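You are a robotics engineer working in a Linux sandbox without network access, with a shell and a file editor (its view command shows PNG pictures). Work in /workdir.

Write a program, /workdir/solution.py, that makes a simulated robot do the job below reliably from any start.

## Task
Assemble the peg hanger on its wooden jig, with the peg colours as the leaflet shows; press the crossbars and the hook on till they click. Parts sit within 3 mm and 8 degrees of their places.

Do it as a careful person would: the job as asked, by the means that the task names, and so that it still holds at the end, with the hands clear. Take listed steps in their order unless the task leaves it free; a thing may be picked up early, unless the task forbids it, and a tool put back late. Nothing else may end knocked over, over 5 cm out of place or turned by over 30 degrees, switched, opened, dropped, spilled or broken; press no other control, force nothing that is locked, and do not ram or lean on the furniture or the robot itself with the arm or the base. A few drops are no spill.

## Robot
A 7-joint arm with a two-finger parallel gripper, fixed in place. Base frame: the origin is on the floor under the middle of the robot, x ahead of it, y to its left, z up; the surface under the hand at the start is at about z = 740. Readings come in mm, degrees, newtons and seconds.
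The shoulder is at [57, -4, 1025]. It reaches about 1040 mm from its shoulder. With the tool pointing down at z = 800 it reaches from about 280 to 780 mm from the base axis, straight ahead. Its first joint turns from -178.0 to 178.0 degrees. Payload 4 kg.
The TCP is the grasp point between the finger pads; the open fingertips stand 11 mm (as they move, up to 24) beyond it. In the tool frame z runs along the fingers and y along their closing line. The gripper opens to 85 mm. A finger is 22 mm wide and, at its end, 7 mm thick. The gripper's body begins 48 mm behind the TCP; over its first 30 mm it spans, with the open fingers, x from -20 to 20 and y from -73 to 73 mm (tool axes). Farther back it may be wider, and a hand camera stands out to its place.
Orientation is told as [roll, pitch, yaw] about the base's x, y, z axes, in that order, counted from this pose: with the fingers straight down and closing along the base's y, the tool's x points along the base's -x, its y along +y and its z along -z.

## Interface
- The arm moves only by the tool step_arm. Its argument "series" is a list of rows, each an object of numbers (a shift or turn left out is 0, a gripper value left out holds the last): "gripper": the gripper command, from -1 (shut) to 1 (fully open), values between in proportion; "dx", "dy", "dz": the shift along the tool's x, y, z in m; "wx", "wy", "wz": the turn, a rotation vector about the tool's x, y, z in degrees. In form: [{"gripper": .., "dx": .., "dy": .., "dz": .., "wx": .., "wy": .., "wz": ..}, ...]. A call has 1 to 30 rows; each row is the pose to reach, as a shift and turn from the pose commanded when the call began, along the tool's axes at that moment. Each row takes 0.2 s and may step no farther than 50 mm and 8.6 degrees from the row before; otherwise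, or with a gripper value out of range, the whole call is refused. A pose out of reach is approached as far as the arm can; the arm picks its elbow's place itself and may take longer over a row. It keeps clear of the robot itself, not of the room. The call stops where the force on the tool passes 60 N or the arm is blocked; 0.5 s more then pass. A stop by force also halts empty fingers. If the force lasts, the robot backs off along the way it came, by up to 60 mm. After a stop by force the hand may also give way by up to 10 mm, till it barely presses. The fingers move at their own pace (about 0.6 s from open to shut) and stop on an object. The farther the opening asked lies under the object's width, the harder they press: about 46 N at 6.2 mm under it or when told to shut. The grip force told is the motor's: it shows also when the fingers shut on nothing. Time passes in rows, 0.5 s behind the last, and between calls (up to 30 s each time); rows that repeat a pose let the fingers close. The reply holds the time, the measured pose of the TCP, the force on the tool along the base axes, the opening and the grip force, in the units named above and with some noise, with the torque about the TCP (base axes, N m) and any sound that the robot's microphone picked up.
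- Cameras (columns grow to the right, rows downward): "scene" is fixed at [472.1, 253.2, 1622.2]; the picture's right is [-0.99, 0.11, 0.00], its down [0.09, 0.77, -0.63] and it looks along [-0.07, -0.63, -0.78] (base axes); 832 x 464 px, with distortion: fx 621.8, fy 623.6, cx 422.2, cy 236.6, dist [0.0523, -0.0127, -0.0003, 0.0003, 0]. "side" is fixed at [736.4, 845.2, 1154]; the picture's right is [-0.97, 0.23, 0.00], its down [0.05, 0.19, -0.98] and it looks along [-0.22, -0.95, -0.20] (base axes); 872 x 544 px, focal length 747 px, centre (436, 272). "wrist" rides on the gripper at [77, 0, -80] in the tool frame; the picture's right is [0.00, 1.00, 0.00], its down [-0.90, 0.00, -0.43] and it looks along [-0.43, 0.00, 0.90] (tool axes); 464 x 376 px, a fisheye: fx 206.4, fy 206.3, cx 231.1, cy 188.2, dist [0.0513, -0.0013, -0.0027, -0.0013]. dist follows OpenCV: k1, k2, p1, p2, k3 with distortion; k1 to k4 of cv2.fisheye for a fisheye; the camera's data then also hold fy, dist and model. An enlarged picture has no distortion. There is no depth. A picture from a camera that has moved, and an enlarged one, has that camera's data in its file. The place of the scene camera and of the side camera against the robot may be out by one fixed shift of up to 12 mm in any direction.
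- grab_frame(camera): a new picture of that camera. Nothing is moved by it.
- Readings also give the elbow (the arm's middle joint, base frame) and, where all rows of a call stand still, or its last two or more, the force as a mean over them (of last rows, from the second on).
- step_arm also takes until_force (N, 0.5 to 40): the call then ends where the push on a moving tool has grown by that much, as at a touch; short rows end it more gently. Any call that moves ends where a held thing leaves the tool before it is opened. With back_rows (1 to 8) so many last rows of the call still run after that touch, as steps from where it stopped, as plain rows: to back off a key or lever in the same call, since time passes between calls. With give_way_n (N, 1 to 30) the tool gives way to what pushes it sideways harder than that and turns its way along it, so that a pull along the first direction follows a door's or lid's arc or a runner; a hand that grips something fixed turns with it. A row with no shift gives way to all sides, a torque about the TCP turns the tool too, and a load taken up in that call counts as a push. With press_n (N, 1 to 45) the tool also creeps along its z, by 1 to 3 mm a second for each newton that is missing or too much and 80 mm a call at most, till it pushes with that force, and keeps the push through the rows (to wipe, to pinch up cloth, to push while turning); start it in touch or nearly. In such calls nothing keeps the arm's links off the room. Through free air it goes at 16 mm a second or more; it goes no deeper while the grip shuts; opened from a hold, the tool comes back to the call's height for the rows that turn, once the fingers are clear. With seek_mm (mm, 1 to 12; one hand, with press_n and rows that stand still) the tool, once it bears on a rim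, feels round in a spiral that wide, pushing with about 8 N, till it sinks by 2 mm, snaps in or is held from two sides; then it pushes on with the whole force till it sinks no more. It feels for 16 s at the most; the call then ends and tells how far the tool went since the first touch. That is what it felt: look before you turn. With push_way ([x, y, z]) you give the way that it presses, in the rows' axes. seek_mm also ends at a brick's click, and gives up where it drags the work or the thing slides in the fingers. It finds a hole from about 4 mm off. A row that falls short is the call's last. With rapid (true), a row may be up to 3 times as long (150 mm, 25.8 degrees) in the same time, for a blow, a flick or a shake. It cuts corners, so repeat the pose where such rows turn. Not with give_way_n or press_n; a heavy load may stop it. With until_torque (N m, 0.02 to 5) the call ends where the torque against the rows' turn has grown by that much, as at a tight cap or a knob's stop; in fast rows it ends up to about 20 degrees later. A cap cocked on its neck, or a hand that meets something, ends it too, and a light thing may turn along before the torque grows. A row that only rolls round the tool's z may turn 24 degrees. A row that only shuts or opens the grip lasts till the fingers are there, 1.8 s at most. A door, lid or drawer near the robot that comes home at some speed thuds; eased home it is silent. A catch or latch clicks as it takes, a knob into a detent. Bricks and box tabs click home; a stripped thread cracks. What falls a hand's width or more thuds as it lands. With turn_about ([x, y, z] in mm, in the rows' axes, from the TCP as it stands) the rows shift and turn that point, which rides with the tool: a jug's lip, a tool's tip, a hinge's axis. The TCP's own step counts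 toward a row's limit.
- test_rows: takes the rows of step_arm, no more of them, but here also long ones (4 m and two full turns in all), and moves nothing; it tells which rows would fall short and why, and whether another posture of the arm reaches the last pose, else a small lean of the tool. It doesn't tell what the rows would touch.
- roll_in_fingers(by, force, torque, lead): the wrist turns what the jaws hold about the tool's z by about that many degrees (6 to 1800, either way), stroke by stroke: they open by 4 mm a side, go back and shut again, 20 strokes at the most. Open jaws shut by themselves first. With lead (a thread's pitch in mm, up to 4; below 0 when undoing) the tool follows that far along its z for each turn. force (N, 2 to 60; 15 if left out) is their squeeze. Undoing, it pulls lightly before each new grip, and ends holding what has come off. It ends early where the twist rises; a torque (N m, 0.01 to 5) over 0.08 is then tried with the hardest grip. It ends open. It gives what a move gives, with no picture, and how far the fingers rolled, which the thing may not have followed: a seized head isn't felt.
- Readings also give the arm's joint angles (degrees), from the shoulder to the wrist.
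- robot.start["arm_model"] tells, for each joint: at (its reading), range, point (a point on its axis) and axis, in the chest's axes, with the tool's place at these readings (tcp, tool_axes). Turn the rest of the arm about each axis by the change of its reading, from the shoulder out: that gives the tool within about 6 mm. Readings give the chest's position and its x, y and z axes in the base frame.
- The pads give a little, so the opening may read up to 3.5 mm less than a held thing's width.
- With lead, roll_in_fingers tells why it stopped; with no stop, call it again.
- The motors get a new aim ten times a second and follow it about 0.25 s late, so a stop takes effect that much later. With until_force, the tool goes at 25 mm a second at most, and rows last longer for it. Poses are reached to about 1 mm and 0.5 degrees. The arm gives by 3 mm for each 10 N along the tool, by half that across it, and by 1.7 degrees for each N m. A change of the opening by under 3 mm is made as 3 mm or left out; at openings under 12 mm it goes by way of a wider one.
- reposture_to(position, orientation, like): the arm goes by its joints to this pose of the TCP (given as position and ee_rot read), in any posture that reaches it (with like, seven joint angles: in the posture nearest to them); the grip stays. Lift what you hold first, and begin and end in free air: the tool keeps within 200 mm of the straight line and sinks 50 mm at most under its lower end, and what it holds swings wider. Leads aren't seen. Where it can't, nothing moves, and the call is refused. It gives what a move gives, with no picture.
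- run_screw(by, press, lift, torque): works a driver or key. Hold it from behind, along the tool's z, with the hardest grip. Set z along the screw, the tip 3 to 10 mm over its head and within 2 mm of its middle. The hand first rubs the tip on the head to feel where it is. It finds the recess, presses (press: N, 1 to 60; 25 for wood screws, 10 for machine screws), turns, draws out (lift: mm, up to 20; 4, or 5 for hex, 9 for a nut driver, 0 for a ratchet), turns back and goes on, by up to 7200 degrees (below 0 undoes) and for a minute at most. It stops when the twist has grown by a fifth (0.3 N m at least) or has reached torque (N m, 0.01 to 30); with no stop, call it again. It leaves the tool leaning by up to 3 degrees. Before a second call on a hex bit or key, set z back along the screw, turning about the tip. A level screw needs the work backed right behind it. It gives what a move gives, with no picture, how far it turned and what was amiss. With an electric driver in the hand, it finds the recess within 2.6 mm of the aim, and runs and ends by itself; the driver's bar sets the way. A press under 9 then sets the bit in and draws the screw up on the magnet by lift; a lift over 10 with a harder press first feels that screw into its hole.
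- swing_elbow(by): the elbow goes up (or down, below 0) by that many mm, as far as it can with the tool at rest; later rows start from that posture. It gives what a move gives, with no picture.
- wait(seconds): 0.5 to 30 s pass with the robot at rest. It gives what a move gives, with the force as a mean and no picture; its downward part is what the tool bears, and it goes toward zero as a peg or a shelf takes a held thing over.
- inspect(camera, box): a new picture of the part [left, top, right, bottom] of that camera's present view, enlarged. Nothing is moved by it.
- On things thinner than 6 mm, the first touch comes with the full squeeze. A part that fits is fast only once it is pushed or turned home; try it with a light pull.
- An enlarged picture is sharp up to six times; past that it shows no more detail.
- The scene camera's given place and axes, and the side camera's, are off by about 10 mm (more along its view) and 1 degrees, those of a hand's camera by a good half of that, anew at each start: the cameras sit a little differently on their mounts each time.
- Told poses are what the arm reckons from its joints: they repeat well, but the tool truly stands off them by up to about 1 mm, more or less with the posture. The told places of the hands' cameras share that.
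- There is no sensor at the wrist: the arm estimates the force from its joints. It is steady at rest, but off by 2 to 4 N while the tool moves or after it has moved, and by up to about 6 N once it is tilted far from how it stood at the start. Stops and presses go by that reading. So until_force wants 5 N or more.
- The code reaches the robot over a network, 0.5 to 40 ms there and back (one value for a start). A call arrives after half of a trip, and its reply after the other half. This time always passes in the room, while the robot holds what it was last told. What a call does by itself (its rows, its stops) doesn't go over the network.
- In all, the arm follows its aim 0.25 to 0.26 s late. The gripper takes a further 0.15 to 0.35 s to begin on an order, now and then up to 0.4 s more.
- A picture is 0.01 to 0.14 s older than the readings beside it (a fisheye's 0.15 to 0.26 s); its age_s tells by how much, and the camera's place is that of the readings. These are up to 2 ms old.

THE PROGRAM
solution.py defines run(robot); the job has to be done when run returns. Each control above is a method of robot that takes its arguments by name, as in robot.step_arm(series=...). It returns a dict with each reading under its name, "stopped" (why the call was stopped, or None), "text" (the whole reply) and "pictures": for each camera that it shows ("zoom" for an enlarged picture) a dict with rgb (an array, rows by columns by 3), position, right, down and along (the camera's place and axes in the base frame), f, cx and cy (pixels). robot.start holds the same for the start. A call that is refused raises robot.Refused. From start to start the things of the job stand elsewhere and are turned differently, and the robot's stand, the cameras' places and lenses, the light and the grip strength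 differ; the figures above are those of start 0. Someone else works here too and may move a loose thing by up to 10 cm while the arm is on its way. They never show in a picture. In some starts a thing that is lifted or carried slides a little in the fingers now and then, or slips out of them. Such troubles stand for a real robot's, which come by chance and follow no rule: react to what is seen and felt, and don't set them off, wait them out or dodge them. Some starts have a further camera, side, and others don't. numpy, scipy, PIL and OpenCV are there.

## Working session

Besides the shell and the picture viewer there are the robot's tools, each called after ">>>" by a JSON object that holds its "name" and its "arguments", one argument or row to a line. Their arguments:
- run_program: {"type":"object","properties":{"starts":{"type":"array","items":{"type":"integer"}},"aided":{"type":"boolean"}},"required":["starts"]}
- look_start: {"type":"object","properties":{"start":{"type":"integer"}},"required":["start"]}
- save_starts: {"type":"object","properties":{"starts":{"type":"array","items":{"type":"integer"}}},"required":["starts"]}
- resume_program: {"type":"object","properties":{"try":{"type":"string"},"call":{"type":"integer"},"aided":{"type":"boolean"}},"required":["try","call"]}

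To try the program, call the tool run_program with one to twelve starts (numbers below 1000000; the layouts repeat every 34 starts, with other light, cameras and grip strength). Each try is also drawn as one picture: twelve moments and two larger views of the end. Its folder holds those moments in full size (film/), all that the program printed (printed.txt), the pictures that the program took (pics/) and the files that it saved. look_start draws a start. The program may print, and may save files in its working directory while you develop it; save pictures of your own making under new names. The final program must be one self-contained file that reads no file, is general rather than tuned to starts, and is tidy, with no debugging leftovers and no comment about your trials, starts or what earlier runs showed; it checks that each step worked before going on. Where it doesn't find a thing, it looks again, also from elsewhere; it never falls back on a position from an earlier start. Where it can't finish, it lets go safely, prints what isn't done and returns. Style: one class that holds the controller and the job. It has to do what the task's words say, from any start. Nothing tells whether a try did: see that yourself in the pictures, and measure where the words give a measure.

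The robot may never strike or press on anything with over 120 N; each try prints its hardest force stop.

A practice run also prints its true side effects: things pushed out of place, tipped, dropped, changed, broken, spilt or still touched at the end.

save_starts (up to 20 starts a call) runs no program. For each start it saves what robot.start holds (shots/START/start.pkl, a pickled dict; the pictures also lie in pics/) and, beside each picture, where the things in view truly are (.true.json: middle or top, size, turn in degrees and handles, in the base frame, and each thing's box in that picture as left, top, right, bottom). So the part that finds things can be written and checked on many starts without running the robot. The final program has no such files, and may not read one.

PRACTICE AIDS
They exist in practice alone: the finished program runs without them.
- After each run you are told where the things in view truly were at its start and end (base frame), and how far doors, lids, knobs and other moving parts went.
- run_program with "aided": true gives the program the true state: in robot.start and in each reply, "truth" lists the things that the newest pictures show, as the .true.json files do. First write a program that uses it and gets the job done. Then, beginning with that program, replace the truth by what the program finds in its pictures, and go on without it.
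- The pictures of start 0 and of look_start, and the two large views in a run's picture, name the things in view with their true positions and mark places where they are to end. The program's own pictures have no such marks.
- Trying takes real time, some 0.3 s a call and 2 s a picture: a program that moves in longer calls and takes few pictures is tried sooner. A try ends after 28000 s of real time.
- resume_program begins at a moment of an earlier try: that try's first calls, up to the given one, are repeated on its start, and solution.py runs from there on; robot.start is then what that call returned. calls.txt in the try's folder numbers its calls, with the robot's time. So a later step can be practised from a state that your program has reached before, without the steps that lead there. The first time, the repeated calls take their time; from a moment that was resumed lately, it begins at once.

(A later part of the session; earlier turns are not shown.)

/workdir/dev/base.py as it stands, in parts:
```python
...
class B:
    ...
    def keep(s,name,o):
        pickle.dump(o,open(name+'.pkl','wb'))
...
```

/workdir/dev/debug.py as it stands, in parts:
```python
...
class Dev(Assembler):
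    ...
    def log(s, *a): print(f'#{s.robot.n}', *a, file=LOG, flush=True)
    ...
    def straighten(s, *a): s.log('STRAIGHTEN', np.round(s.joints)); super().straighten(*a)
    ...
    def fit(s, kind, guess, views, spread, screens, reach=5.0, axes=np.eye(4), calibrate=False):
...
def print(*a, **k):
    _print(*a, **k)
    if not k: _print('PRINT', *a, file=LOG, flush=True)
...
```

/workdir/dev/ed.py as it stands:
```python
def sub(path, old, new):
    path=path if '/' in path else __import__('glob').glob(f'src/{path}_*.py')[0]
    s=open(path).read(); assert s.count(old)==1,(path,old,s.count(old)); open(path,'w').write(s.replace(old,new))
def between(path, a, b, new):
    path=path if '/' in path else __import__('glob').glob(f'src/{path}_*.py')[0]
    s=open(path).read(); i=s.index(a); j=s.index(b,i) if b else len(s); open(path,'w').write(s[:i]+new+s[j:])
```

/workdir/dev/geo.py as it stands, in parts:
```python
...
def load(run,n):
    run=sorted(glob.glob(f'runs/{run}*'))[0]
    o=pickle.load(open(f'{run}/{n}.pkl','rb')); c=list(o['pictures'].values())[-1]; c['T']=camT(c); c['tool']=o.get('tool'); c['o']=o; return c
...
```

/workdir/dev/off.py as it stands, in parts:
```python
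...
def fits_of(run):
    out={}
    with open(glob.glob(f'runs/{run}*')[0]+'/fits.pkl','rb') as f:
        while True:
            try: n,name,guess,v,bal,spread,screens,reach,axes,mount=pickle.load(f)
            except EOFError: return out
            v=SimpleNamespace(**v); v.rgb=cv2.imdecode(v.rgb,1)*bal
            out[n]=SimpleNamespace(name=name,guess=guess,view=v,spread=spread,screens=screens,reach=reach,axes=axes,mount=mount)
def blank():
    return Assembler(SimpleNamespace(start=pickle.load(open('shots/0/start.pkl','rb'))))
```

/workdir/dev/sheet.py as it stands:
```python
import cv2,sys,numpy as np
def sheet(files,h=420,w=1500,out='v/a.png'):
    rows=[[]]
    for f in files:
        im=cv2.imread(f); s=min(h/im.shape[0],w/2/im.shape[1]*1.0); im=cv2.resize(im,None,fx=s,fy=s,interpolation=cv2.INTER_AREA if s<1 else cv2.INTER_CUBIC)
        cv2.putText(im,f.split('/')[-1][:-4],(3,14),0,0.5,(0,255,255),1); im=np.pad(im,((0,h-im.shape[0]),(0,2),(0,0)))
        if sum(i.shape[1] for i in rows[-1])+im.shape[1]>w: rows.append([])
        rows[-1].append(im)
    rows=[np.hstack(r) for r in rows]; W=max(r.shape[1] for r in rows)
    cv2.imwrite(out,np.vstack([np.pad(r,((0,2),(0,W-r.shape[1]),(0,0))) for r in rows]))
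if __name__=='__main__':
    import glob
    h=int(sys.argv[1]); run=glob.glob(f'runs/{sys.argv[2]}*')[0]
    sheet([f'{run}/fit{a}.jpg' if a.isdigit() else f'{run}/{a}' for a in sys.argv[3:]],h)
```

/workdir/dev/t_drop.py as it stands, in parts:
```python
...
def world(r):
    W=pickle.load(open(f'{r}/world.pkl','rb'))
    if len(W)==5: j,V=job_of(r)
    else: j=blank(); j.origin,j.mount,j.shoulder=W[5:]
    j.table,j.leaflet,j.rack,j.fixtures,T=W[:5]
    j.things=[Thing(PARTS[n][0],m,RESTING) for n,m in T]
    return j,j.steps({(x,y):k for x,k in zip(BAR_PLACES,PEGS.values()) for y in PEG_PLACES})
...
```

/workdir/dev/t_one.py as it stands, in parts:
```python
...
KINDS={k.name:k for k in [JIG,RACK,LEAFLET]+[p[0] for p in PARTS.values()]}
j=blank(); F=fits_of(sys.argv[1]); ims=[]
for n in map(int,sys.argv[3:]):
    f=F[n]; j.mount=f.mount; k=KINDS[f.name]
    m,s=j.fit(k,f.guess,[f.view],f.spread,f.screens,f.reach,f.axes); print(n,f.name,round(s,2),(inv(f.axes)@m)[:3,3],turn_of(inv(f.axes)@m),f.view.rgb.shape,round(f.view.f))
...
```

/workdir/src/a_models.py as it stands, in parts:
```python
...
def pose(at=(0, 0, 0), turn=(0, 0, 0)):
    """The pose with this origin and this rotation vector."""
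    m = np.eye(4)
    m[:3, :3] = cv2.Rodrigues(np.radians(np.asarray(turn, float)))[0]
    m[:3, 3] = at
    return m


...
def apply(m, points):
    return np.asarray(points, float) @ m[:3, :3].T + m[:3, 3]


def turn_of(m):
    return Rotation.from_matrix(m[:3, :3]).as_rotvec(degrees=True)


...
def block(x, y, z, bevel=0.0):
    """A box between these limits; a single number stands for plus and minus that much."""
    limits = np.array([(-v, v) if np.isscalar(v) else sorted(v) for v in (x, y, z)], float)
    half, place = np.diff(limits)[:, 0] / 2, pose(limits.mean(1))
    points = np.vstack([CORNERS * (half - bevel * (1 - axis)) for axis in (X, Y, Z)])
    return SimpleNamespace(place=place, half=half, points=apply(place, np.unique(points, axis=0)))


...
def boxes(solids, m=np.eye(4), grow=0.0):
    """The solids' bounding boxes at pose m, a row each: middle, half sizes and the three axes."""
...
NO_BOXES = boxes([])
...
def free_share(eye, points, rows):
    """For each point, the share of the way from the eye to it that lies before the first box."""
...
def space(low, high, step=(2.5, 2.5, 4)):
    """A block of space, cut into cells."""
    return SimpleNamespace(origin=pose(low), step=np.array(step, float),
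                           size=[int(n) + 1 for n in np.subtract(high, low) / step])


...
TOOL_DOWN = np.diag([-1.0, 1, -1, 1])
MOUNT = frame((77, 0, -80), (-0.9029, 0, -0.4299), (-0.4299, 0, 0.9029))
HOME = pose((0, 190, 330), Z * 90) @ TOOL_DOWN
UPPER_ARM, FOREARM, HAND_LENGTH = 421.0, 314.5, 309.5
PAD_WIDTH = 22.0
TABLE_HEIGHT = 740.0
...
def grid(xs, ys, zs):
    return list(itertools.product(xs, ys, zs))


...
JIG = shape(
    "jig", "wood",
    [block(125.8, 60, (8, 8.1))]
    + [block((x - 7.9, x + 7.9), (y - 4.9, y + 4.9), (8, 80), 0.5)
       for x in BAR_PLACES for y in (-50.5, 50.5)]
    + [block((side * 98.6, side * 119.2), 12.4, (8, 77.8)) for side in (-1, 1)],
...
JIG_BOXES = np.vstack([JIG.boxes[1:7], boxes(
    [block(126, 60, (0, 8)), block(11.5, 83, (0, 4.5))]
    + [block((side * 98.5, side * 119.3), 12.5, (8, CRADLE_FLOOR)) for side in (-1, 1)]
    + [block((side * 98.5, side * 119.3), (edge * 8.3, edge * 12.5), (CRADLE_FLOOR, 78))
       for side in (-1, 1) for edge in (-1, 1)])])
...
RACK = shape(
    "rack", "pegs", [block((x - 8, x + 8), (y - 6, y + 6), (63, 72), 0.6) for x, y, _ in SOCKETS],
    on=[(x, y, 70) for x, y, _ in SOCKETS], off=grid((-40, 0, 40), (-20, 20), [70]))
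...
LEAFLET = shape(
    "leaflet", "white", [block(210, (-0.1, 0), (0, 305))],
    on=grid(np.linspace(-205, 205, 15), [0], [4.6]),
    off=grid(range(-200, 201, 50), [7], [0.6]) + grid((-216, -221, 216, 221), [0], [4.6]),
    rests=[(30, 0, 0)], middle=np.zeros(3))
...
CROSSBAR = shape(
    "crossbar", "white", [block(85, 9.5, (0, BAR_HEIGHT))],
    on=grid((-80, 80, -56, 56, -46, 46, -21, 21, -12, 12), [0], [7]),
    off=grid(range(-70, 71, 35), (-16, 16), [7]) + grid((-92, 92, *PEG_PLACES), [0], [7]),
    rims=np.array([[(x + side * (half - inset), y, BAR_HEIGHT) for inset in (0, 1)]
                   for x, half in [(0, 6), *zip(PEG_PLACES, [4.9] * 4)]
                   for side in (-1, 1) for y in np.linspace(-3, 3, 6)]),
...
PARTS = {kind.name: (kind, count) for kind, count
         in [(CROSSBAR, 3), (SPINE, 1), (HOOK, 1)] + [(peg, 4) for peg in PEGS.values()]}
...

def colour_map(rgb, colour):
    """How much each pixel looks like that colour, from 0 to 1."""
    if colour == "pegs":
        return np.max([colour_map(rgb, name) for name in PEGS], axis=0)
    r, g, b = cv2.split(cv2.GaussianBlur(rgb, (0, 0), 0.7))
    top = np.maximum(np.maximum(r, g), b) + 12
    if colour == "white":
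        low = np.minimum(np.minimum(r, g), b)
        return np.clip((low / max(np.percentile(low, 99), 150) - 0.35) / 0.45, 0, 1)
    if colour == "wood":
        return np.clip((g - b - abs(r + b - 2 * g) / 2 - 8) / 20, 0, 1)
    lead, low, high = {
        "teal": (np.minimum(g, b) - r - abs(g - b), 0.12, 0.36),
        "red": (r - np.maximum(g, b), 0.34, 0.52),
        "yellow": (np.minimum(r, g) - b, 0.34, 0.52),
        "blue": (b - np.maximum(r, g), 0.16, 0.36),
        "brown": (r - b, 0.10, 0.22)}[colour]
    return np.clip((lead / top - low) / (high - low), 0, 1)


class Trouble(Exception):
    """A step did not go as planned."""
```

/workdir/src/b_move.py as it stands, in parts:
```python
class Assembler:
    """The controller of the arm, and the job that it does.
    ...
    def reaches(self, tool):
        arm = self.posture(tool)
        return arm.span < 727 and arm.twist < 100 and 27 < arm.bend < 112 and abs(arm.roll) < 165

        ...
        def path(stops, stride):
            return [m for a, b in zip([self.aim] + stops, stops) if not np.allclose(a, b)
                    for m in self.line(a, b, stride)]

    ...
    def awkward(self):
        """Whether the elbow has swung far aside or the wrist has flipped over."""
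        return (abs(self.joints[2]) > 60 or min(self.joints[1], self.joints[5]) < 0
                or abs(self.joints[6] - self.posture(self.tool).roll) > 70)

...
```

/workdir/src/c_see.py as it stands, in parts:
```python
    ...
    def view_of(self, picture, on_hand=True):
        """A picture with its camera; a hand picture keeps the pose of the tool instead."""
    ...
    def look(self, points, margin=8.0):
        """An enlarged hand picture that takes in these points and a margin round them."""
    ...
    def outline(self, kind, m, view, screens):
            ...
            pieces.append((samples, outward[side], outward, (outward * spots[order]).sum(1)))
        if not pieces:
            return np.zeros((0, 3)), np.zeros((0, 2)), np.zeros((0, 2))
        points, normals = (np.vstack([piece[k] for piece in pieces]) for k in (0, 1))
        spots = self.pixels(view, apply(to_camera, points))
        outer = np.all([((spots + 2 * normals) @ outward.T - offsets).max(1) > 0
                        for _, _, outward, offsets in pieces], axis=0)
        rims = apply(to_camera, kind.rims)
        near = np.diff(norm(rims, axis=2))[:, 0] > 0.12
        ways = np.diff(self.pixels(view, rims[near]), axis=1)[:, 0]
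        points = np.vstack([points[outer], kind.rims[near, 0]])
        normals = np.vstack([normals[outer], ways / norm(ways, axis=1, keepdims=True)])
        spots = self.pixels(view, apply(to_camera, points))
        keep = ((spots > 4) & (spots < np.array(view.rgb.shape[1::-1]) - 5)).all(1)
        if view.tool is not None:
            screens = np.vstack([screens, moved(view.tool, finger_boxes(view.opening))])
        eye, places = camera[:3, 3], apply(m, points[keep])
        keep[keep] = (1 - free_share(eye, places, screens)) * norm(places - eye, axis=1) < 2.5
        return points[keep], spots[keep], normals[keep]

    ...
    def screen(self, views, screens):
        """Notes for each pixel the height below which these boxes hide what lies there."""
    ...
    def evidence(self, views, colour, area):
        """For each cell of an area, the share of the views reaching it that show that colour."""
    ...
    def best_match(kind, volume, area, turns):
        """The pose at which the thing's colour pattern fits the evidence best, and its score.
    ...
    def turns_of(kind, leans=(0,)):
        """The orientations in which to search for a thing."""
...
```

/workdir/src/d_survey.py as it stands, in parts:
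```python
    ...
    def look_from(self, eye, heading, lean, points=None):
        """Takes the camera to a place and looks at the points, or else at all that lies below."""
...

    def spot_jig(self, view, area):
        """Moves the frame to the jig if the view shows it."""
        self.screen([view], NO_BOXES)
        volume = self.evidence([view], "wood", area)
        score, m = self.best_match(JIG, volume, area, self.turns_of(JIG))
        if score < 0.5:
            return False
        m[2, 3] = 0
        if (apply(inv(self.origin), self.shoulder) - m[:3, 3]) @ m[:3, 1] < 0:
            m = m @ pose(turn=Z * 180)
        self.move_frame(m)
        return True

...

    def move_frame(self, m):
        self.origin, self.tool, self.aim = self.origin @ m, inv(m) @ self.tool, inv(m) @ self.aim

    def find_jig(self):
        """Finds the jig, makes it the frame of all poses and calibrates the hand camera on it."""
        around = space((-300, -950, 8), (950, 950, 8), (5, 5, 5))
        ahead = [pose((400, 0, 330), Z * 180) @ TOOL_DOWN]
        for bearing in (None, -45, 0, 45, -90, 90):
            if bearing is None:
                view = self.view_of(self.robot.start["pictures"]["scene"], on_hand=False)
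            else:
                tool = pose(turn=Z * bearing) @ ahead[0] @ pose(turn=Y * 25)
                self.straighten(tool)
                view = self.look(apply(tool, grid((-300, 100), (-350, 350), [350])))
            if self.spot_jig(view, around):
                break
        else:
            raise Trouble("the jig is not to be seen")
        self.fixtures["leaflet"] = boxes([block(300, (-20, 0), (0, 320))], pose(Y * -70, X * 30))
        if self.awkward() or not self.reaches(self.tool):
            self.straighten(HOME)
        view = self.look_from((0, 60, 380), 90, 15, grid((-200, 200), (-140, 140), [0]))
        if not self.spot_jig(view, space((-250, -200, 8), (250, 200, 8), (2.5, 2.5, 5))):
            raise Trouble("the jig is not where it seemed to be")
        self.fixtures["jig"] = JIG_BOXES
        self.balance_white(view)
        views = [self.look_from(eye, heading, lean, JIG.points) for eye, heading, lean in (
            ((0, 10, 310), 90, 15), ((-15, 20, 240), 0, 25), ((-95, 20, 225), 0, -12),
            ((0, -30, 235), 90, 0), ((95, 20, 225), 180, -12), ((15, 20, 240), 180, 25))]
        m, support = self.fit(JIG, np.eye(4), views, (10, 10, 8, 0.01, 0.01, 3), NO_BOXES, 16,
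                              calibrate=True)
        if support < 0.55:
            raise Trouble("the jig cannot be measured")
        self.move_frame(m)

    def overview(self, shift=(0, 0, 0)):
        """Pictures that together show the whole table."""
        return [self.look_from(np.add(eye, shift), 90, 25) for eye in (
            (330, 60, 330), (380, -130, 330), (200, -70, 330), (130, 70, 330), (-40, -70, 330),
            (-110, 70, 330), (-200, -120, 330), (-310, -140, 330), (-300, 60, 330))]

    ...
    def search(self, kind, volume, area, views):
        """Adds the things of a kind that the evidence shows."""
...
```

```bash
cd /workdir; sed -n 135,162p runs/021_start55/log.txt | cut -c1-150; grep -h " crossbar v1" runs/021_start42/log.txt | cut -c1-110 | tail -22
```

```text
#119  fit32 spine v1 sup 0.89 [0.6 -0.4 70][-0 -0 0.1] d [0.6 -0.4 -0] [-0 -0 0.1]
#120  step3  [-74 -0.1 129.2] psi 90 lean 0 err [0.5 0.5 0.1] 0.2 F [2 1 2] op 18.9  
#121  step8 uf [-74.8 -0.8 122.5] psi 90 lean 0 err [-0.3 -0.2 -0.1] 0.2 F [1 0 0] op 18.9  
#122  step12 uf [-75 -0.6 107.2] psi 90 lean 0 err [-0.6 -0 3.6] 0.2 F [-1 1 6] op 18.9  
#122   in at [0 0.6 1.1][-0 -0.1 -0.2]
#123  step3  [-75 -0.6 107.1] psi 90 lean 0 err [-0.6 -0 6.5] 0.2 F [-2 2 10] op 18.9  
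#124  step3  [-75 -0.6 107.1] psi 90 lean 0 err [-0.6 -0 9.5] 0.2 F [-3 3 15] op 18.9  
#125  step3  [-74.8 -0.6 106.1] psi 90 lean 0 err [-0.3 -0 11.5] 0.2 F [-4 5 18] op 18.9  ['heard: snap']
#126  step2  [-74.8 -0.7 106.1] psi 90 lean 0 err [-0.1 -0.1 1.5] 0.1 F [-1 1 4] op 18.9  
#127  step3 g27 [-74.9 -0.8 105.1] psi 90 lean 0 err [-0.1 -0.1 0.5] 0.1 F [0 -1 2] op 27.1  
#128  step8  [-74.9 -1 175.6] psi 90 lean 0 err [0.1 -0.4 0.5] 0.0 F [1 1 1] op 27.1  
#129  fit33 crossbar v1 sup 0.98 [-74.7 -0.5 80.5][-0.3 0.1 89.9] d [-0.4 0 0.6] [-0.3 -0.1 -0.1]
#129 PICK red peg [-265 49.7 6][-0 0 0] site [0 0 62] w 12 side 1 tilt 0 0 0 cost 1 -> [75 -33 31][0 0 0]
#130  step16 g21 [-265.2 49.7 158.9] psi 0 lean 0 err [-0.3 0 -0.1] 0.2 F [2 0 1] op 21.2  
#131  fit34 red peg v1 sup 0.80 [-264.6 49.6 6][0 0 0] d [0.3 -0.1 0] [0 0 -0]
#132  step3  [-264.5 49.7 148.9] psi 0 lean 0 err [0.1 0 -0.1] 0.3 F [3 1 2] op 21.2  
#133  step17 uf [-264.7 49.9 88.9] psi -0 lean 0 err [-0.1 0.2 -0.1] 0.4 F [1 0 1] op 21.2  
#134  step3 g0 [-264.8 49.8 89] psi -0 lean 0 err [-0.2 0.2 -0] 0.4 F [2 0 2] op 12.0  
#135  step7  [-265 49.3 129.2] psi -0 lean 0 err [-0.4 -0.3 0.2] 0.4 F [0 0 -2] op 12.0  
#135 INSERT red peg
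#136  step15  [74.6 -49.8 186.7] psi -0 lean 0 err [-0.2 0.2 -0.3] 0.2 F [1 0 0] op 12.0  
#137  fit35 red peg v1 sup 0.97 [0 -0.4 83.1][1.2 179.9 0.4] d [0.2 -0.1 0] [0 -0.1 -0.8]
#138  step3  [75.2 -50.6 179.8] psi -1 lean 0 err [0.1 -0.7 -0.2] 0.3 F [0 -1 2] op 12.0  
#139  step16 uf [75.2 -50.4 171] psi -1 lean 0 err [-0 -0.5 12] 0.3 F [1 0 2] op 12.0 stopped in row 13: the force on the tool chan ["stopped in row 1
#140  step3  [75.2 -49.5 175.7] psi -1 lean 1 err [0.1 0.5 -0.3] 0.6 F [2 0 0] op 12.0  
#141  fit36 red peg v1 sup 0.73 [-0.1 0.7 83][1 179.8 -0.6] d [-0.1 0.1 0] [0.1 -0.2 0.1]
#141  fit37 crossbar v1 sup 0.05 [75.7 0.1 80][0 0 -90.1] d [0.7 0.1 0] [0 -0 -0.1]
PRINT the crossbar is not where it should be
#92  fit27 crossbar v1 sup 0.98 [0 -0.5 80.3][-0.2 -0.3 -89.7] d [-0.2 0 0.3] [-0.3 -0 0.2]
#94  fit28 crossbar v1 sup 0.98 [271.9 13.7 0][-0.1 0 91.8] d [0.2 -0 -0] [-0.1 -0 -0]
#100  fit29 crossbar v1 sup 0.98 [-0.3 0.2 26][0.3 -179.9 0.4] d [0.1 0.1 -0] [-0.1 -0.1 0.2]
#112  fit31 crossbar v1 sup 0.98 [-74.7 -0.5 80.3][-0.3 0.2 90.2] d [-0.2 -0.1 0.3] [-0.3 -0.1 0.2]
#124  fit35 crossbar v1 sup 0.95 [74.7 -1 80][-0 -0 -90] d [-0.3 -1 0] [-0 0 -0]
#143  fit40 crossbar v1 sup 0.95 [75.5 -0.5 80][-0 -0 -89.9] d [0.5 -0.5 0] [-0 0 0.1]
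#165  fit45 crossbar v1 sup 0.93 [74.5 -1 80][-0 -0 -90] d [-0.5 -1 0] [-0 0 -0]
#168  fit46 crossbar v1 sup 0.71 [74.9 -0.8 80.3][-0.2 -0.2 -89.9] d [-0.1 -0.8 0.3] [-0.3 0 0.1]
#185  fit51 crossbar v1 sup 0.95 [75.7 -0.5 80][-0 -0 -89.9] d [0.7 -0.5 0] [-0 0 0.1]
#189  fit52 crossbar v1 sup 0.59 [75.3 -0.6 80.8][-0 -0 -90] d [0.3 -0.6 0.8] [-0.1 -0 -0]
#206  fit57 crossbar v1 sup 0.95 [0.1 -1 80][0 0 -89.7] d [0.1 -1 0] [0 0 0.3]
#225  fit62 crossbar v1 sup 0.95 [0.5 -0.4 80][-0 -0 -89.7] d [0.5 -0.4 0] [-0 -0 0.3]
#245  fit67 crossbar v1 sup 0.95 [-0.3 -0.9 80][0 0 -89.8] d [-0.3 -0.9 0] [0 0 0.2]
#249  fit68 crossbar v1 sup 0.70 [-0.2 -0.8 80.1][0.1 0.1 -89.8] d [-0.2 -0.8 0.1] [0.1 -0 0.2]
#266  fit73 crossbar v1 sup 0.95 [0.7 -0.5 80][-0 -0 -89.8] d [0.7 -0.5 0] [-0 -0 0.2]
#269  fit74 crossbar v1 sup 0.68 [0.3 -0.4 80.4][-0.2 -0.2 -89.9] d [0.3 -0.4 0.4] [-0.2 0 0.1]
#286  fit79 crossbar v1 sup 0.95 [-75.4 -0.5 80][0 -0 90.1] d [-0.4 -0.5 0] [0 0 0.1]
#305  fit84 crossbar v1 sup 0.95 [-74.1 -0.2 80][-0 0 90.2] d [0.9 -0.2 0] [-0 -0 0.2]
#324  fit89 crossbar v1 sup 0.95 [-75.9 -0.7 80][0 -0 90.2] d [-0.9 -0.7 0] [0 0 0.2]
#327  fit90 crossbar v1 sup 0.81 [-75.5 -0.4 80.2][-0.1 0.1 90.2] d [-0.5 -0.4 0.2] [-0.1 0 0.2]
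#344  fit95 crossbar v1 sup 0.95 [-75.3 -0.3 80][-0 0 90.3] d [-0.3 -0.3 -0] [-0 -0 0.3]
#347  fit96 crossbar v1 sup 0.79 [-74.9 -0.2 80.2][-0.3 0.3 90.1] d [0.1 -0.2 0.2] [-0.3 0 0.1]
```

```bash
cd /workdir; python dev/t_one.py 021_start55 1.6 37; cp v/a.png v/b.png; python dev/t_one.py 021_start42 1.6 35
```

```text
37 crossbar 0.05 [75.71  0.1  80.  ] [  0.     0.   -90.13] (464, 464, 3) 834
35 crossbar 0.95 [74.74 -1.02 80.  ] [ -0.    -0.   -90.01] (464, 464, 3) 814
```

View /workdir/v/b.png

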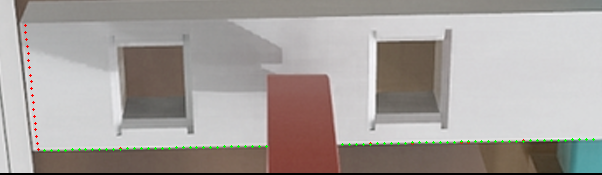

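```bash
cd /workdir; cat > /tmp/e.py <<'EOF'
exec(open('dev/ed.py').read())
sub('a','[4.9] * 4','[4.6] * 4')
sub('c','[:, 0] > 0.12','[:, 0] > 0.04')
sub('c','''        eye, places = camera[:3, 3], apply(m, points[keep])
        keep[keep] = (1 - free_share(eye, places, screens)) * norm(places - eye, axis=1) < 2.5
''','''        eye, places = camera[:3, 3], apply(m, points)
        keep &= (1 - free_share(eye, places, screens)) * norm(places - eye, axis=1) < 2.5
        if kind is CROSSBAR:  # White doesn't show in front of the leaflet.
            keep &= free_share(eye, eye + 5 * (places - eye), self.fixtures["leaflet"][:1]) == 1
''')
EOF
python /tmp/e.py
cat > dev/t_refit.py <<'EOF'
exec(open('dev/off.py').read())
KINDS={k.name:k for k in [JIG,RACK,LEAFLET]+[p[0] for p in PARTS.values()]}
import re
j=blank()
for run in sys.argv[2:]:
    d=glob.glob(f'runs/{run}*')[0]
    F=fits_of(run); log=open(d+'/log.txt').read(); j.fixtures=pickle.load(open(d+'/world.pkl','rb'))[3]
    for n,f in F.items():
        if sys.argv[1] not in f.name: continue
        j.mount=f.mount; k=KINDS[f.name]
        m,s=j.fit(k,f.guess,[f.view],f.spread,f.screens,f.reach,f.axes)
        old=re.search(rf'fit{n} .*? sup (\S+) \[(.*?)\]',log); d=(inv(f.axes)@m)[:3,3]-np.array(old[2].split(),float)
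        print(f'{n}:{old[1]}>{s:.2f}({d[0]:.1f},{d[1]:.1f},{d[2]:.1f})',end=' ')
    print()
EOF
sed -i "s/j.mount=f.mount; k=KINDS\[f.name\]\$/&/; s/^j=blank(); F=fits_of(sys.argv\[1\]); ims=\[\]/j=blank(); F=fits_of(sys.argv[1]); ims=[]; j.fixtures=pickle.load(open(glob.glob(f'runs\/{sys.argv[1]}*')[0]+'\/world.pkl','rb'))[3]/" dev/t_one.py
python dev/t_refit.py crossbar 021_start55 021_start42 021_start36
```

```text
22:0.88>0.96(-0.0,0.0,0.0) 23:0.95>0.97(-0.1,-0.0,0.0) 25:0.88>0.79(-0.0,-0.0,-0.2) 26:0.98>0.98(-0.0,-0.0,-0.0) 27:0.96>0.96(0.1,0.0,0.2) 29:0.98>0.98(-0.0,0.0,-0.4) 30:0.98>0.98(0.0,0.0,0.0) 31:0.97>0.91(-0.0,0.0,-0.0) 33:0.98>0.98(-0.0,-0.0,-0.5) 37:0.05>0.92(-0.0,-0.6,0.0) 51:0.98>0.98(-0.1,-0.0,-0.5) 52:0.96>0.95(-0.0,0.0,0.0) 76:0.00>0.00(0.0,-0.0,-0.0) 91:0.98>0.98(-0.1,-0.0,-0.5) 92:0.95>0.95(0.0,0.0,0.2) 
20:0.98>0.98(-0.0,-0.0,0.0) 21:0.93>0.93(-0.0,0.0,0.1) 23:0.98>0.98(-0.0,-0.0,-0.3) 24:0.98>0.98(0.0,-0.0,0.0) 25:0.96>0.94(-0.0,-0.0,0.1) 27:0.98>0.98(-0.0,-0.1,-0.4) 28:0.98>0.98(0.0,0.0,0.0) 29:0.98>0.98(0.0,-0.0,0.1) 31:0.98>0.86(-0.0,0.0,-0.3) 35:0.95>0.97(0.1,0.0,0.0) 40:0.95>0.97(-0.0,-0.0,0.0) 45:0.93>0.93(-0.0,0.0,0.0) 46:0.71>0.66(0.1,0.0,0.0) 51:0.95>0.96(0.0,0.0,0.0) 52:0.59>0.94(0.0,0.0,-0.0) 57:0.95>0.97(-0.0,0.1,0.0) 62:0.95>0.97(-0.1,-0.0,0.0) 67:0.95>0.96(0.0,0.0,0.0) 68:0.70>0.65(-0.0,0.0,0.0) 73:0.95>0.96(0.0,0.0,0.0) 74:0.68>0.94(-0.1,-0.0,0.4) 79:0.95>0.97(0.1,0.0,0.0) 84:0.95>0.97(-0.1,-0.0,0.0) 89:0.95>0.96(0.0,0.0,0.0) 90:0.81>0.65(0.0,0.0,0.1) 95:0.95>0.96(0.0,0.0,-0.0) 96:0.79>0.94(-0.2,-0.0,0.3) 
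22:0.98>0.98(0.0,-0.1,-0.0) 23:0.91>0.92(0.1,-0.0,0.2) 25:0.92>0.92(0.0,-0.0,-0.5) 26:0.98>0.98(0.0,0.0,0.0) 27:0.98>0.98(0.0,-0.0,0.3) 29:0.98>0.98(0.0,-0.1,-0.4) 30:0.98>0.98(-0.0,0.0,0.0) 39:0.98>0.98(0.1,0.0,0.0) 40:0.98>0.98(0.1,-0.0,0.1) 42:0.98>0.98(-0.0,-0.1,-0.6) 46:0.95>0.97(0.0,0.1,0.0) 51:0.95>0.97(0.0,0.0,0.0) 56:0.95>0.96(-0.0,-0.0,0.0) 57:0.81>0.65(-0.0,-0.0,0.0) 
```

```bash
cd /workdir; ls shots | sort -n | tr '\n' ' '; cat dev/t_find.py; cat > /tmp/t.py <<'EOF'
exec(open('dev/off.py').read())
def white(rgb):
    p=rgb.reshape(-1,3); p=p[p.max(1)<250]; l=p.min(1); return np.median(p[l>=np.percentile(l,92)],axis=0)
for r in sorted(glob.glob('runs/0[12]*')):
    if not os.path.exists(r+'/rec.pkl'): continue
    out=[]
    with open(r+'/rec.pkl','rb') as f:
        for k in range(12):
            try: n,kw,o=pickle.load(f)
            except EOFError: break
            if n=='start': out.append(white(cv2.imdecode(o['pictures']['scene']['rgb'],1)))
            if n=='inspect': out.append(white(cv2.imdecode(o['pictures']['zoom']['rgb'],1)))
    print(r[5:],*out[:4])
EOF
python /tmp/t.py
```

```text
0 1 2 3 4 5 6 7 8 9 10 11 12 13 14 15 16 17 18 19 20 21 22 23 24 25 26 27 28 29 30 31 32 33 import sys; sys.path.insert(0,'dev')
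from t_see import *
RUNS=['007_start2','007_start4','007_start8','008_start10','008_start16','008_start17','008_start29']
def space_of(origin,lo,hi,step=(2.5,2.5,4)):
    step=np.array(step,float); lo=np.array(lo,float)
    return SimpleNamespace(origin=origin@pose(lo),step=step,size=tuple(int(v) for v in (np.array(hi)-lo)/step+1))
ims=[]
for r in RUNS:
    j=Job(); s,J=pickle.load(open(f'runs/{r}/meta.pkl','rb')); jig,j.mount=pickle.load(open(f'runs/{r}/cal.pkl','rb'))
    V=[getview(j,f'runs/{r}/{k}.pkl') for k in ['h0','h1','r0','r1']]
    t=time.time()
    sp=space_of(jig,(-440,-310,3),(130,190,83))
    vol=j.evidence(V[:2],'teal',sp); t1=time.time()-t
    sc,m=j.best_match(HOOK,vol,sp,j.turns_of(HOOK,(0,-8,8,-16,16))); t2=time.time()-t
    if m is None: print(r,'none'); continue
    m2,sup=j.fit(HOOK,m,V[:2],[4,4,4,8,8,8],moved(jig,JIG_BOXES),reach=5)
    L=inv(jig)@m2
    print(r,round(sc,2),round(sup,2),L[:3,3],'z',L[:3,2],'y',L[:3,1],'low',apply(L,HOOK.points)[:,2].min().round(1),round(t1,2),round(t2,2),round(time.time()-t,2))
    for v in V[:2]: ims.append(overlay(j,HOOK,m2,v,sc=1))
tile(ims[:12],4)
010_start20 [176. 174. 169.] [170. 165. 158.] [176. 171. 163.] [187. 182. 174.]
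011_start3 [163. 164. 163.] [169. 162. 142.] [170. 162. 142.] [162. 155. 136.]
012_start0 [216. 217. 220.] [230. 226. 227.] [242. 238. 239.] [233. 229. 230.]
012_start16 [235. 226. 208.] [221. 228. 222.] [233. 240. 234.] [226. 232. 226.]
012_start25 [218. 219. 206.] [196. 189. 172.] [215. 208. 190.] [196. 189. 172.]
012_start27 [207. 193. 184.] [196. 184. 176.] [218. 205. 196.] [236. 223. 214.]
013_start0 [216. 217. 220.] [244. 240. 241.] [233. 228. 229.] [237. 233. 234.]
014_start0 [216. 217. 220.] [244. 240. 241.] [232. 228. 229.] [237. 233. 234.]
015_start0 [216. 217. 220.] [244. 240. 241.] [234. 229. 230.] [236. 232. 233.]Traceback (most recent call last):
  File "/tmp/t.py", line 11, in <module>
    if n=='start': out.append(white(cv2.imdecode(o['pictures']['scene']['rgb'],1)))
                                                 ~~~~~~~~~~~~~^^^^^^^^^
KeyError: 'scene'
```

>>> {"name": "save_starts", "arguments": {
  "starts": [44,100,101,102,103,104,105,106,107,108,109,110,111,112,113,114,115,116,117,118]
}}

```text
shots/44: start.pkl, pics/000_scene.true.json, pics/000_wrist.true.json, pics/000_side.true.json
shots/100: start.pkl, pics/000_scene.true.json, pics/000_wrist.true.json, pics/000_side.true.json
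shots/101: start.pkl, pics/000_scene.true.json, pics/000_wrist.true.json, pics/000_side.true.json
shots/102: start.pkl, pics/000_scene.true.json, pics/000_wrist.true.json, pics/000_side.true.json
shots/103: start.pkl, pics/000_scene.true.json, pics/000_wrist.true.json, pics/000_side.true.json
shots/104: start.pkl, pics/000_scene.true.json, pics/000_wrist.true.json, pics/000_side.true.json
shots/105: start.pkl, pics/000_scene.true.json, pics/000_wrist.true.json, pics/000_side.true.json
shots/106: start.pkl, pics/000_scene.true.json, pics/000_wrist.true.json, pics/000_side.true.json
shots/107: start.pkl, pics/000_scene.true.json, pics/000_wrist.true.json, pics/000_side.true.json
shots/108: start.pkl, pics/000_scene.true.json, pics/000_wrist.true.json, pics/000_side.true.json
shots/109: start.pkl, pics/000_scene.true.json, pics/000_wrist.true.json, pics/000_side.true.json
shots/110: start.pkl, pics/000_scene.true.json, pics/000_wrist.true.json, pics/000_side.true.json
shots/111: start.pkl, pics/000_scene.true.json, pics/000_wrist.true.json, pics/000_side.true.json
shots/112: start.pkl, pics/000_scene.true.json, pics/000_wrist.true.json, pics/000_side.true.json
shots/113: start.pkl, pics/000_scene.true.json, pics/000_wrist.true.json, pics/000_side.true.json
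shots/114: start.pkl, pics/000_scene.true.json, pics/000_wrist.true.json, pics/000_side.true.json
shots/115: start.pkl, pics/000_scene.true.json, pics/000_wrist.true.json, pics/000_side.true.json
shots/116: start.pkl, pics/000_scene.true.json, pics/000_wrist.true.json, pics/000_side.true.json
shots/117: start.pkl, pics/000_scene.true.json, pics/000_wrist.true.json, pics/000_side.true.json
shots/118: start.pkl, pics/000_scene.true.json, pics/000_wrist.true.json, pics/000_side.true.json
```

```bash
cd /workdir; sed -i "s/runs\/0\[12\]\*/runs\/02*/" /tmp/t.py; python /tmp/t.py; cat runs/021_start44/log.txt | cut -c1-130 | head -20
```

```text
020_start0 [216. 217. 220.] [243. 239. 240.] [231. 226. 227.] [236. 232. 233.]
020_start3 [163. 164. 163.] [169. 161. 141.] [170. 163. 143.] [164. 157. 138.]
021_start36 [145. 146. 154.] [227. 223. 208.] [185. 181. 168.] [209. 206. 192.]
021_start38 [204. 205. 195.] [171. 173. 166.] [207. 209. 200.] [201. 203. 195.]
021_start42 [233. 231. 222.] [184. 180. 173.] [207. 202. 194.] [202. 198. 190.]
021_start44 [191. 185. 178.] [148. 151. 148.]
021_start55 [207. 209. 202.] [173. 177. 176.] [191. 195. 194.] [207. 212. 211.]
021_start61 [215. 214. 205.] [181. 185. 182.] [188. 193. 190.] [220. 225. 223.]
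#2  step25 g85 [0 113.2 282.5] psi 90 lean 15 err [0 -0.4 -0.3] 0.3 F [0 -1 1] op 85.2  
PRINT Not done: the whole hanger (the jig is not where it seemed to be)
#4  step8  [-0.5 113.9 342.5] psi 90 lean 15 err [-0.5 0.6 0] 0.0 F [0 0 1] op 85.2  
PRINT calls 4 cpu 0 clock 8.3
```

```bash
cd /workdir; cat > /tmp/t.py <<'EOF'
exec(open('dev/off.py').read())
ims=[]
for r in ['021_start44','020_start3','021_start38','020_start0']:
    R=[]
    with open(f'runs/{r}/rec.pkl','rb') as f:
        while True:
            n,kw,o=pickle.load(f)
            if n=='inspect': break
    rgb=cv2.imdecode(o['pictures']['zoom']['rgb'],1).astype(np.float32)
    w=colour_map(rgb,'wood')
    ims.append(np.vstack([rgb[:,:,::-1],np.dstack([w*255]*3)]).astype(np.uint8))
cv2.imwrite('v/a.png',np.hstack([cv2.resize(i,(380,600)) for i in ims]))
EOF
python /tmp/t.py; cat shots/44/pics/000_scene.true.json | head -c 600
```

```text
{"time_s": 0.0, "things": [{"name": "hanger spine", "centre": [770.0, -324.0, 754.0], "size": [230.0, 16.0, 29.0], "yaw": 96.0, "tilt": 0, "foot_top_z": [740.0, 769.0], "box": [196, 316, 218, 435]}, {"name": "red peg", "centre": [237.0, -590.0, 779.0], "size": [16.0, 12.0, 66.0], "yaw": -135.0, "tilt": 0, "foot_top_z": [746.0, 812.0], "box": [521, 210, 531, 236]}, {"name": "red peg", "centre": [237.0, -534.0, 779.0], "size": [16.0, 12.0, 66.0], "yaw": -135.0, "tilt": 0, "foot_top_z": [746.0, 812.0], "box": [529, 226, 540, 252]}, {"name": "red peg", "centre": [209.0, -675.0, 779.0], "size": [16
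```

View /workdir/v/a.png

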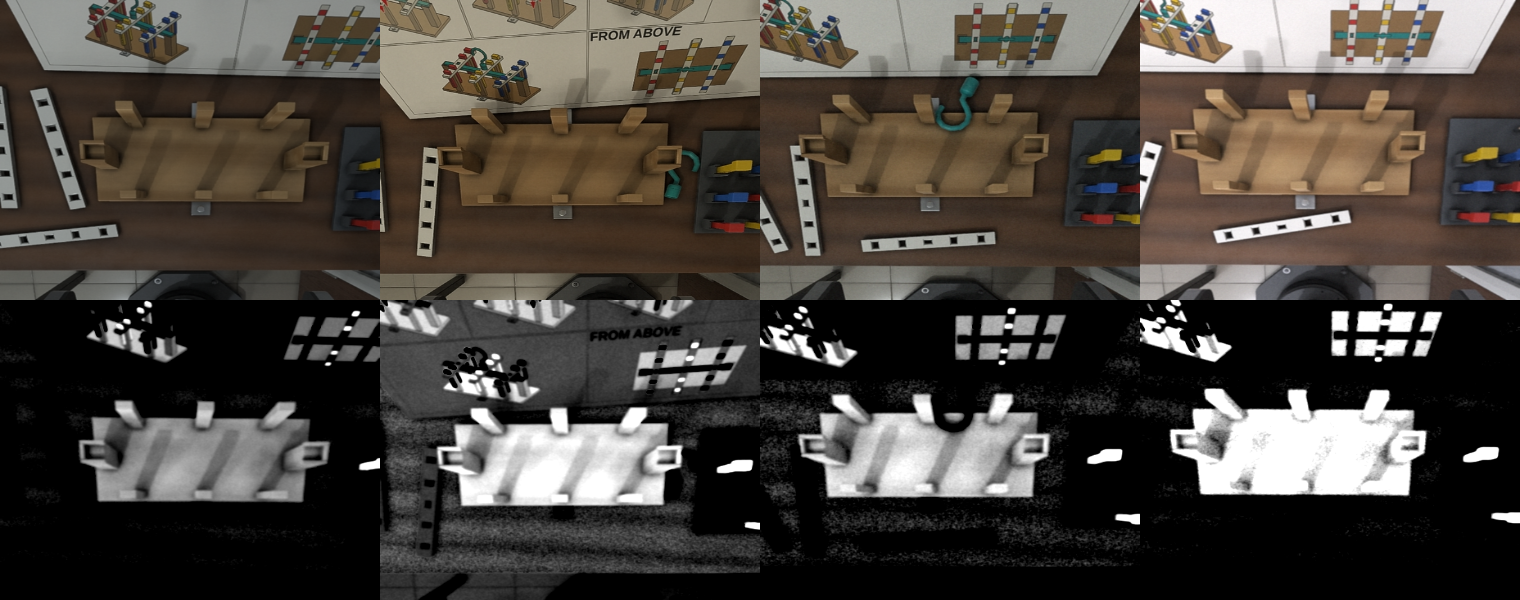

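```bash
cd /workdir; cat > /tmp/e.py <<'EOF'
exec(open('dev/ed.py').read())
between('d','    def spot_jig(','    def overview(','''    def move_frame(self, m):
        self.origin, self.tool, self.aim = self.origin @ m, inv(m) @ self.tool, inv(m) @ self.aim

    def spot_jig(self, view, area):
        """Moves the frame to the jig if the view shows it."""
        view.rgb = view.rgb * white_balance(view.rgb)
        self.screen([view], NO_BOXES)
        volume = self.evidence([view], "wood", area)
        score, m = self.best_match(JIG, volume, area, self.turns_of(JIG))
        if score < 0.45:
            return False
        m[2, 3] = 0
        if (apply(inv(self.origin), self.shoulder) - m[:3, 3]) @ m[:3, 1] < 0:
            m = m @ pose(turn=Z * 180)
        self.move_frame(m)
        return True

    def measure_jig(self):
        """Looks at the jig from close by and calibrates the hand camera on it."""
        self.fixtures["leaflet"] = boxes([block(300, (-20, 0), (0, 320))], pose(Y * -70, X * 30))
        if self.awkward() or not self.reaches(self.tool):
            self.straighten(HOME)
        view = self.look_from((0, 60, 380), 90, 15, grid((-200, 200), (-140, 140), [0]))
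        self.balance = self.balance * white_balance(view.rgb)
        if not self.spot_jig(view, space((-250, -200, 8), (250, 200, 8), (2.5, 2.5, 5))):
            return False
        self.fixtures["jig"] = JIG_BOXES
        views = [self.look_from(eye, heading, lean, JIG.points) for eye, heading, lean in (
            ((0, 10, 310), 90, 15), ((-15, 20, 240), 0, 25), ((-95, 20, 225), 0, -12),
            ((0, -30, 235), 90, 0), ((95, 20, 225), 180, -12), ((15, 20, 240), 180, 25))]
        m, support = self.fit(JIG, np.eye(4), views, (10, 10, 8, 0.01, 0.01, 3), NO_BOXES, 16,
                              calibrate=True)
        self.move_frame(m)
        return support > 0.55

    def find_jig(self):
        """Finds the jig in the scene camera's picture, or else by looking round with the hand."""
        around = space((-300, -950, 8), (950, 950, 8), (5, 5, 5))
        for bearing in (None, -45, 0, 45, -90, 90):
            self.move_frame(inv(self.origin) @ pose(Z * TABLE_HEIGHT))
            self.fixtures, self.mount = {}, MOUNT
            if bearing is None:
                view = self.view_of(self.robot.start["pictures"]["scene"], on_hand=False)
            else:
                tool = pose(turn=Z * bearing) @ pose(LOOKOUT, Z * 180) @ TOOL_DOWN @ pose(turn=Y * 25)
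                self.straighten(tool)
                view = self.look(apply(tool, grid((-300, 100), (-350, 350), [350])))
            if self.spot_jig(view, around) and self.measure_jig():
                return
        raise Trouble("the jig is not to be seen")

''')
sub('a','HOME = pose((0, 190, 330), Z * 90) @ TOOL_DOWN\n','HOME = pose((0, 190, 330), Z * 90) @ TOOL_DOWN\nLOOKOUT = (400, 0, 330)\n')
sub('a','def colour_map(','''def white_balance(rgb):
    """The gains that take out colour cast and dimness, if the brightest thing in view is white."""
    pixels = rgb.reshape(-1, 3)
    pixels = pixels[pixels.max(1) < 250]
    level = pixels.min(1)
    white = np.median(pixels[level >= np.percentile(level, 92)], axis=0)
    return np.float32(np.clip(white.mean() / white, 0.8, 1.25) * np.clip(195 / white.mean(), 0.9, 2))


def colour_map(''')
EOF
python /tmp/e.py; cat > dev/t_scene.py <<'EOF'
exec(open('dev/off.py').read())
around = space((-300, -950, 8), (950, 950, 8), (5, 5, 5))
for s in sorted(map(int,os.listdir('shots'))):
    j=Assembler(SimpleNamespace(start=pickle.load(open(f'shots/{s}/start.pkl','rb'))))
    v=j.view_of(j.robot.start['pictures']['scene'],on_hand=False)
    sc=[]; bm=j.best_match
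    def f(*a): r=bm(*a); sc.append(r[0]); return r
    j.best_match=f; ok=j.spot_jig(v,around)
    T=json.load(open(f'shots/{s}/pics/000_scene.true.json'))['things']; P=np.array([t['centre'] for t in T if 'peg' in t['name']])
    print(s,f'{sc[0]:.2f}',apply(inv(j.origin),P.mean(0))[:2].round() if len(P)==12 else '',round(turn_of(j.origin)[2]),end=' | ')
EOF
python dev/t_scene.py
```

```text
0 0.74 [-215.   44.] 45 | 1 0.88 [-247.   45.] 45 | 2 0.90 [-236.   42.] 45 | 3 0.88 [-231.   47.] 45 | 4 0.66 [-264.   48.] 45 | 5 0.71 [-225.   54.] 45 | 6 0.71 [-193.   58.] 45 | 7 0.75 [-243.   51.] 45 | 8 0.73 [-249.   86.] 45 | 9 0.69 [-261.   75.] 45 | 10 0.78 [-240.   47.] 45 | 11 0.71 [-214.   72.] 45 | 12 0.61 [-233.   39.] 45 | 13 0.74 [-232.   67.] 45 | 14 0.69 [-235.   44.] 45 | 15 0.75 [-239.   38.] 45 | 16 0.76 [-250.   62.] 45 | 17 0.68 [-261.   97.] 45 | 18 0.69 [-230.   71.] 45 | 19 0.71 [-249.   79.] 45 | 20 0.68 [-235.   57.] 45 | 21 0.76 [-207.   27.] 45 | 22 0.71 [-240.   66.] 45 | 23 0.75 [-247.   60.] 45 | 24 0.73 [-246.   45.] 45 | 25 0.77 [-232.   53.] 45 | 26 0.77 [-225.   41.] 45 | 27 0.79 [-239.   46.] 45 | 28 0.76 [-219.   73.] 45 | 29 0.92 [-232.   38.] 45 | 30 0.72 [-237.   56.] 45 | 31 0.73 [-233.   52.] 45 | 32 0.79 [-247.   67.] 45 | 33 0.84 [-236.   62.] 45 | 44 0.74 [-261.   54.] 45 | 100 0.82 [-261.   45.] 45 | 101 0.74 [-231.   87.] 50 | 102 0.77 [-254.   61.] 45 | 103 0.72 [-240.   40.] 45 | 104 0.66 [-236.   43.] 45 | 105 0.78 [-235.   60.] 50 | 106 0.68 [-236.   50.] 45 | 107 0.74 [-250.   64.] 45 | 108 0.72 [-250.   35.] 45 | 109 0.80 [-222.   56.] 45 | 110 0.71 [-263.   58.] 45 | 111 0.81 [-229.   49.] 45 | 112 0.70 [-335.   43.] 45 | 113 0.72 [-236.   64.] 45 | 114 0.71 [-236.   34.] 45 | 115 0.68 [-190.   47.] 45 | 116 0.73 [-235.   57.]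 45 | 117 0.79 [-263.   57.] 45 | 118 0.73 [-260.   53.] 45 | 
```

```bash
cd /workdir; grep -n -E "PICK|PRINT|hook|INSERT|SET_DOWN|spine v1|g0" runs/021_start38/log.txt | grep -v " v9 " | cut -c1-165 | head -50
```

```text
36:#33   found hook [-50.6 -100.9 8.5][-82.7 20.6 -17.6]
38:#35 PICK hook [-50.6 -100.9 8.5][-82.7 20.6 -17.6] site [-8 0 65] w 11 side 1 tilt -4 0 0 cost 51 -> [327.9 72.1 9.5][-72.9 -72.9 66.8]
40:#37  fit15 hook v1 sup 0.93 [-50.1 -100.9 7.6][-80.6 18.9 -16.9] d [-0.3 0.1 0.6] [2.1 -1.2 1.3]
44:#41  step3 g0 [-33.2 -38.9 40] psi 7 lean 4 err [-0.1 0.1 1] 0.1 F [-1 0 4] op 0.0  
46:PRINT the fingers have missed the hook
75:#61   found hook [-73.2 -92.4 8.4][-76.9 39.9 -34.3]
76:#61 PICK hook [-73.2 -92.4 8.4][-76.9 39.9 -34.3] site [-8 0 65] w 11 side 1 tilt 0 0 0 cost 45 -> [327.9 72.1 9.5][-72.9 -72.9 66.8]
78:#63  fit28 hook v1 sup 0.91 [-72.7 -92.1 9.3][-76.3 39.8 -33.4] d [0.3 0.6 1.2] [0.8 0.1 0.6]
81:#66  step3 g0 [-29.3 -43.5 39.3] psi -18 lean 0 err [0.4 -0.3 1.2] 0.3 F [1 -1 2] op 0.0  
83:PRINT the fingers have missed the hook
112:#86   found hook [-70.7 -100.3 8.1][-80 34 -31.2]
113:#86 PICK spine [317.6 -108.5 -0][0 -0 87] site [25 0 5] w 16 side 1 tilt 20 0 0 cost 13 -> [0 0 70][0 0 0]
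115:#88  fit41 spine v1 sup 0.93 [318 -108.4 0][0 -0 87.3] d [0.4 0.2 0] [-0 0 0.3]
118:#91  step3 g0 [319.4 -82.1 28.5] psi 87 lean 20 err [0.1 -0.1 0.2] 0.5 F [-1 0 1] op 16.0  
120:#92 INSERT spine
122:#95  fit42 spine v1 sup 0.00 [25.7 -0.1 28.8][0.6 178.2 0.5] d [-0.1 -0 0.2] [0 -1.7 -0.4]
132:#104  fit79 spine v1 sup 0.40 [-1 0.5 66.8][0.3 1.9 0.1] d [-0.3 0.7 -3.2] [0.3 1.8 0]
138:#109  fit80 spine v1 sup 0.00 [-0 -1 74][-0.2 -0.4 2.2] d [0 -0.7 4] [-0.2 -0.5 2.1]
139:PRINT the spine is not where it should be
146:PRINT a spine is out of its seat
173:#134   found hook [-70.5 -100.5 8.8][-80.1 34.4 -30.8]
174:PRINT there is no way to take the spine
203:#153   found hook [-70.7 -100.4 8.2][-79.9 34 -31]
204:PRINT there is no way to take the spine
233:#172   found hook [-70.6 -100.5 7.9][-79.8 34.3 -30.7]
234:PRINT there is no way to take the spine
235:PRINT Not done: spine, crossbar, crossbar, crossbar, red peg, red peg, red peg, red peg, yellow peg, yellow peg, yellow peg, yellow peg, blue peg, blue peg, blue
237:PRINT calls 173 cpu 58 clock 310.5
```

```bash
cd /workdir; sed -n 39,46p runs/021_start38/log.txt | cut -c1-165;  sed -n 119,140p runs/021_start38/log.txt | cut -c1-165; python dev/sheet.py 480 021_start38 15 28 42 79
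```

```text
#36  step20 g19 [-37 -39.3 107.4] psi 5 lean 4 err [-0.1 0.2 0.4] 0.4 F [-2 -1 1] op 18.9  
#37  fit15 hook v1 sup 0.93 [-50.1 -100.9 7.6][-80.6 18.9 -16.9] d [-0.3 0.1 0.6] [2.1 -1.2 1.3]
#38  step3  [-38.2 -39.5 99.1] psi 7 lean 4 err [-1 -0.1 0.3] 0.2 F [-1 -1 0] op 18.9  
#39  step3  [-36.9 -39.8 98.4] psi 7 lean 4 err [0.3 -0.3 -0.4] 0.2 F [-1 -2 0] op 18.9  
#40  step17 uf [-32.7 -38.7 39.1] psi 7 lean 4 err [0.3 0.2 0.1] 0.2 F [-1 -1 1] op 18.9  
#41  step3 g0 [-33.2 -38.9 40] psi 7 lean 4 err [-0.1 0.1 1] 0.1 F [-1 0 4] op 0.0  
#42  step3 g19 [-33 -39 38.9] psi 7 lean 4 err [0 -0.1 -0.1] 0.1 F [-2 -1 2] op 18.9  
PRINT the fingers have missed the hook
#92  step7  [319.5 -82.2 68.4] psi 87 lean 20 err [0.3 -0.2 0.1] 0.5 F [0 0 -1] op 16.0  
#92 INSERT spine
#94  step25  [26.5 -0.3 122.5] psi -0 lean 19 err [0.1 -0.3 -0] 0.3 F [-1 -2 0] op 16.0  
#95  fit42 spine v1 sup 0.00 [25.7 -0.1 28.8][0.6 178.2 0.5] d [-0.1 -0 0.2] [0 -1.7 -0.4]
#96  fit78 jig v1 sup 0.80 [-0.3 -0.2 0][-0 0.1 0] d [-0.2 -0.2 0] [-0 0.1 0]
#97  step3  [20.1 -0.2 117.2] psi -0 lean 18 err [-0.8 0.1 0.4] 0.2 F [-1 0 0] op 16.0  
#98  step3  [20.3 -0 117] psi -0 lean 18 err [-0.7 0.2 0.2] 0.2 F [-1 0 0] op 16.0  
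#99  step8 uf [21.1 -0.2 110.4] psi -0 lean 18 err [0.2 0.1 0.1] 0.4 F [0 0 2] op 16.0  
#100  step9 uf [21.4 -0 102.4] psi -0 lean 18 err [0.5 0.2 0.1] 0.5 F [1 0 3] op 16.0  
#100   in at [0.2 0.2 -2.2][-0.1 0.5 0.1]
#101  step1  [21.4 -0 102.5] psi -0 lean 18 err [-0 0 1.6] 0.1 F [0 -1 4] op 16.0  
#102  step3 g24 [21.5 0.2 102.4] psi -0 lean 18 err [0.1 0.2 1.5] 0.1 F [0 -1 0] op 23.6  
#103  step8  [43.8 0.2 168.1] psi -0 lean 18 err [0.6 0.2 -0.8] 0.1 F [1 -1 0] op 23.6  
#104  fit79 spine v1 sup 0.40 [-1 0.5 66.8][0.3 1.9 0.1] d [-0.3 0.7 -3.2] [0.3 1.8 0]
#104 PRESS_HOME
#105  step6 g10 [0.3 0.6 174] psi 0 lean 0 err [0.5 0.9 -0] 0.1 F [2 0 1] op 9.5  
#106  step3  [0 -0.6 168.7] psi 0 lean 0 err [0.2 -0.4 -0.3] 0.1 F [2 1 1] op 9.5  
#107  step20 uf [-0.1 -0.6 108.1] psi 0 lean 0 err [0 -0.4 4.1] 0.1 F [-1 2 6] op 10.0  
#108  step6  [-0.2 -0.8 174] psi 0 lean 0 err [-0 -0.6 -0] 0.1 F [1 -2 -2] op 10.0  
#109  fit80 spine v1 sup 0.00 [-0 -1 74][-0.2 -0.4 2.2] d [0 -0.7 4] [-0.2 -0.5 2.1]
PRINT the spine is not where it should be
#110  step8  [-0.3 -0.6 233.9] psi 0 lean 0 err [-0.1 0.3 -0.1] 0.0 F [0 0 0] op 10.0  
```

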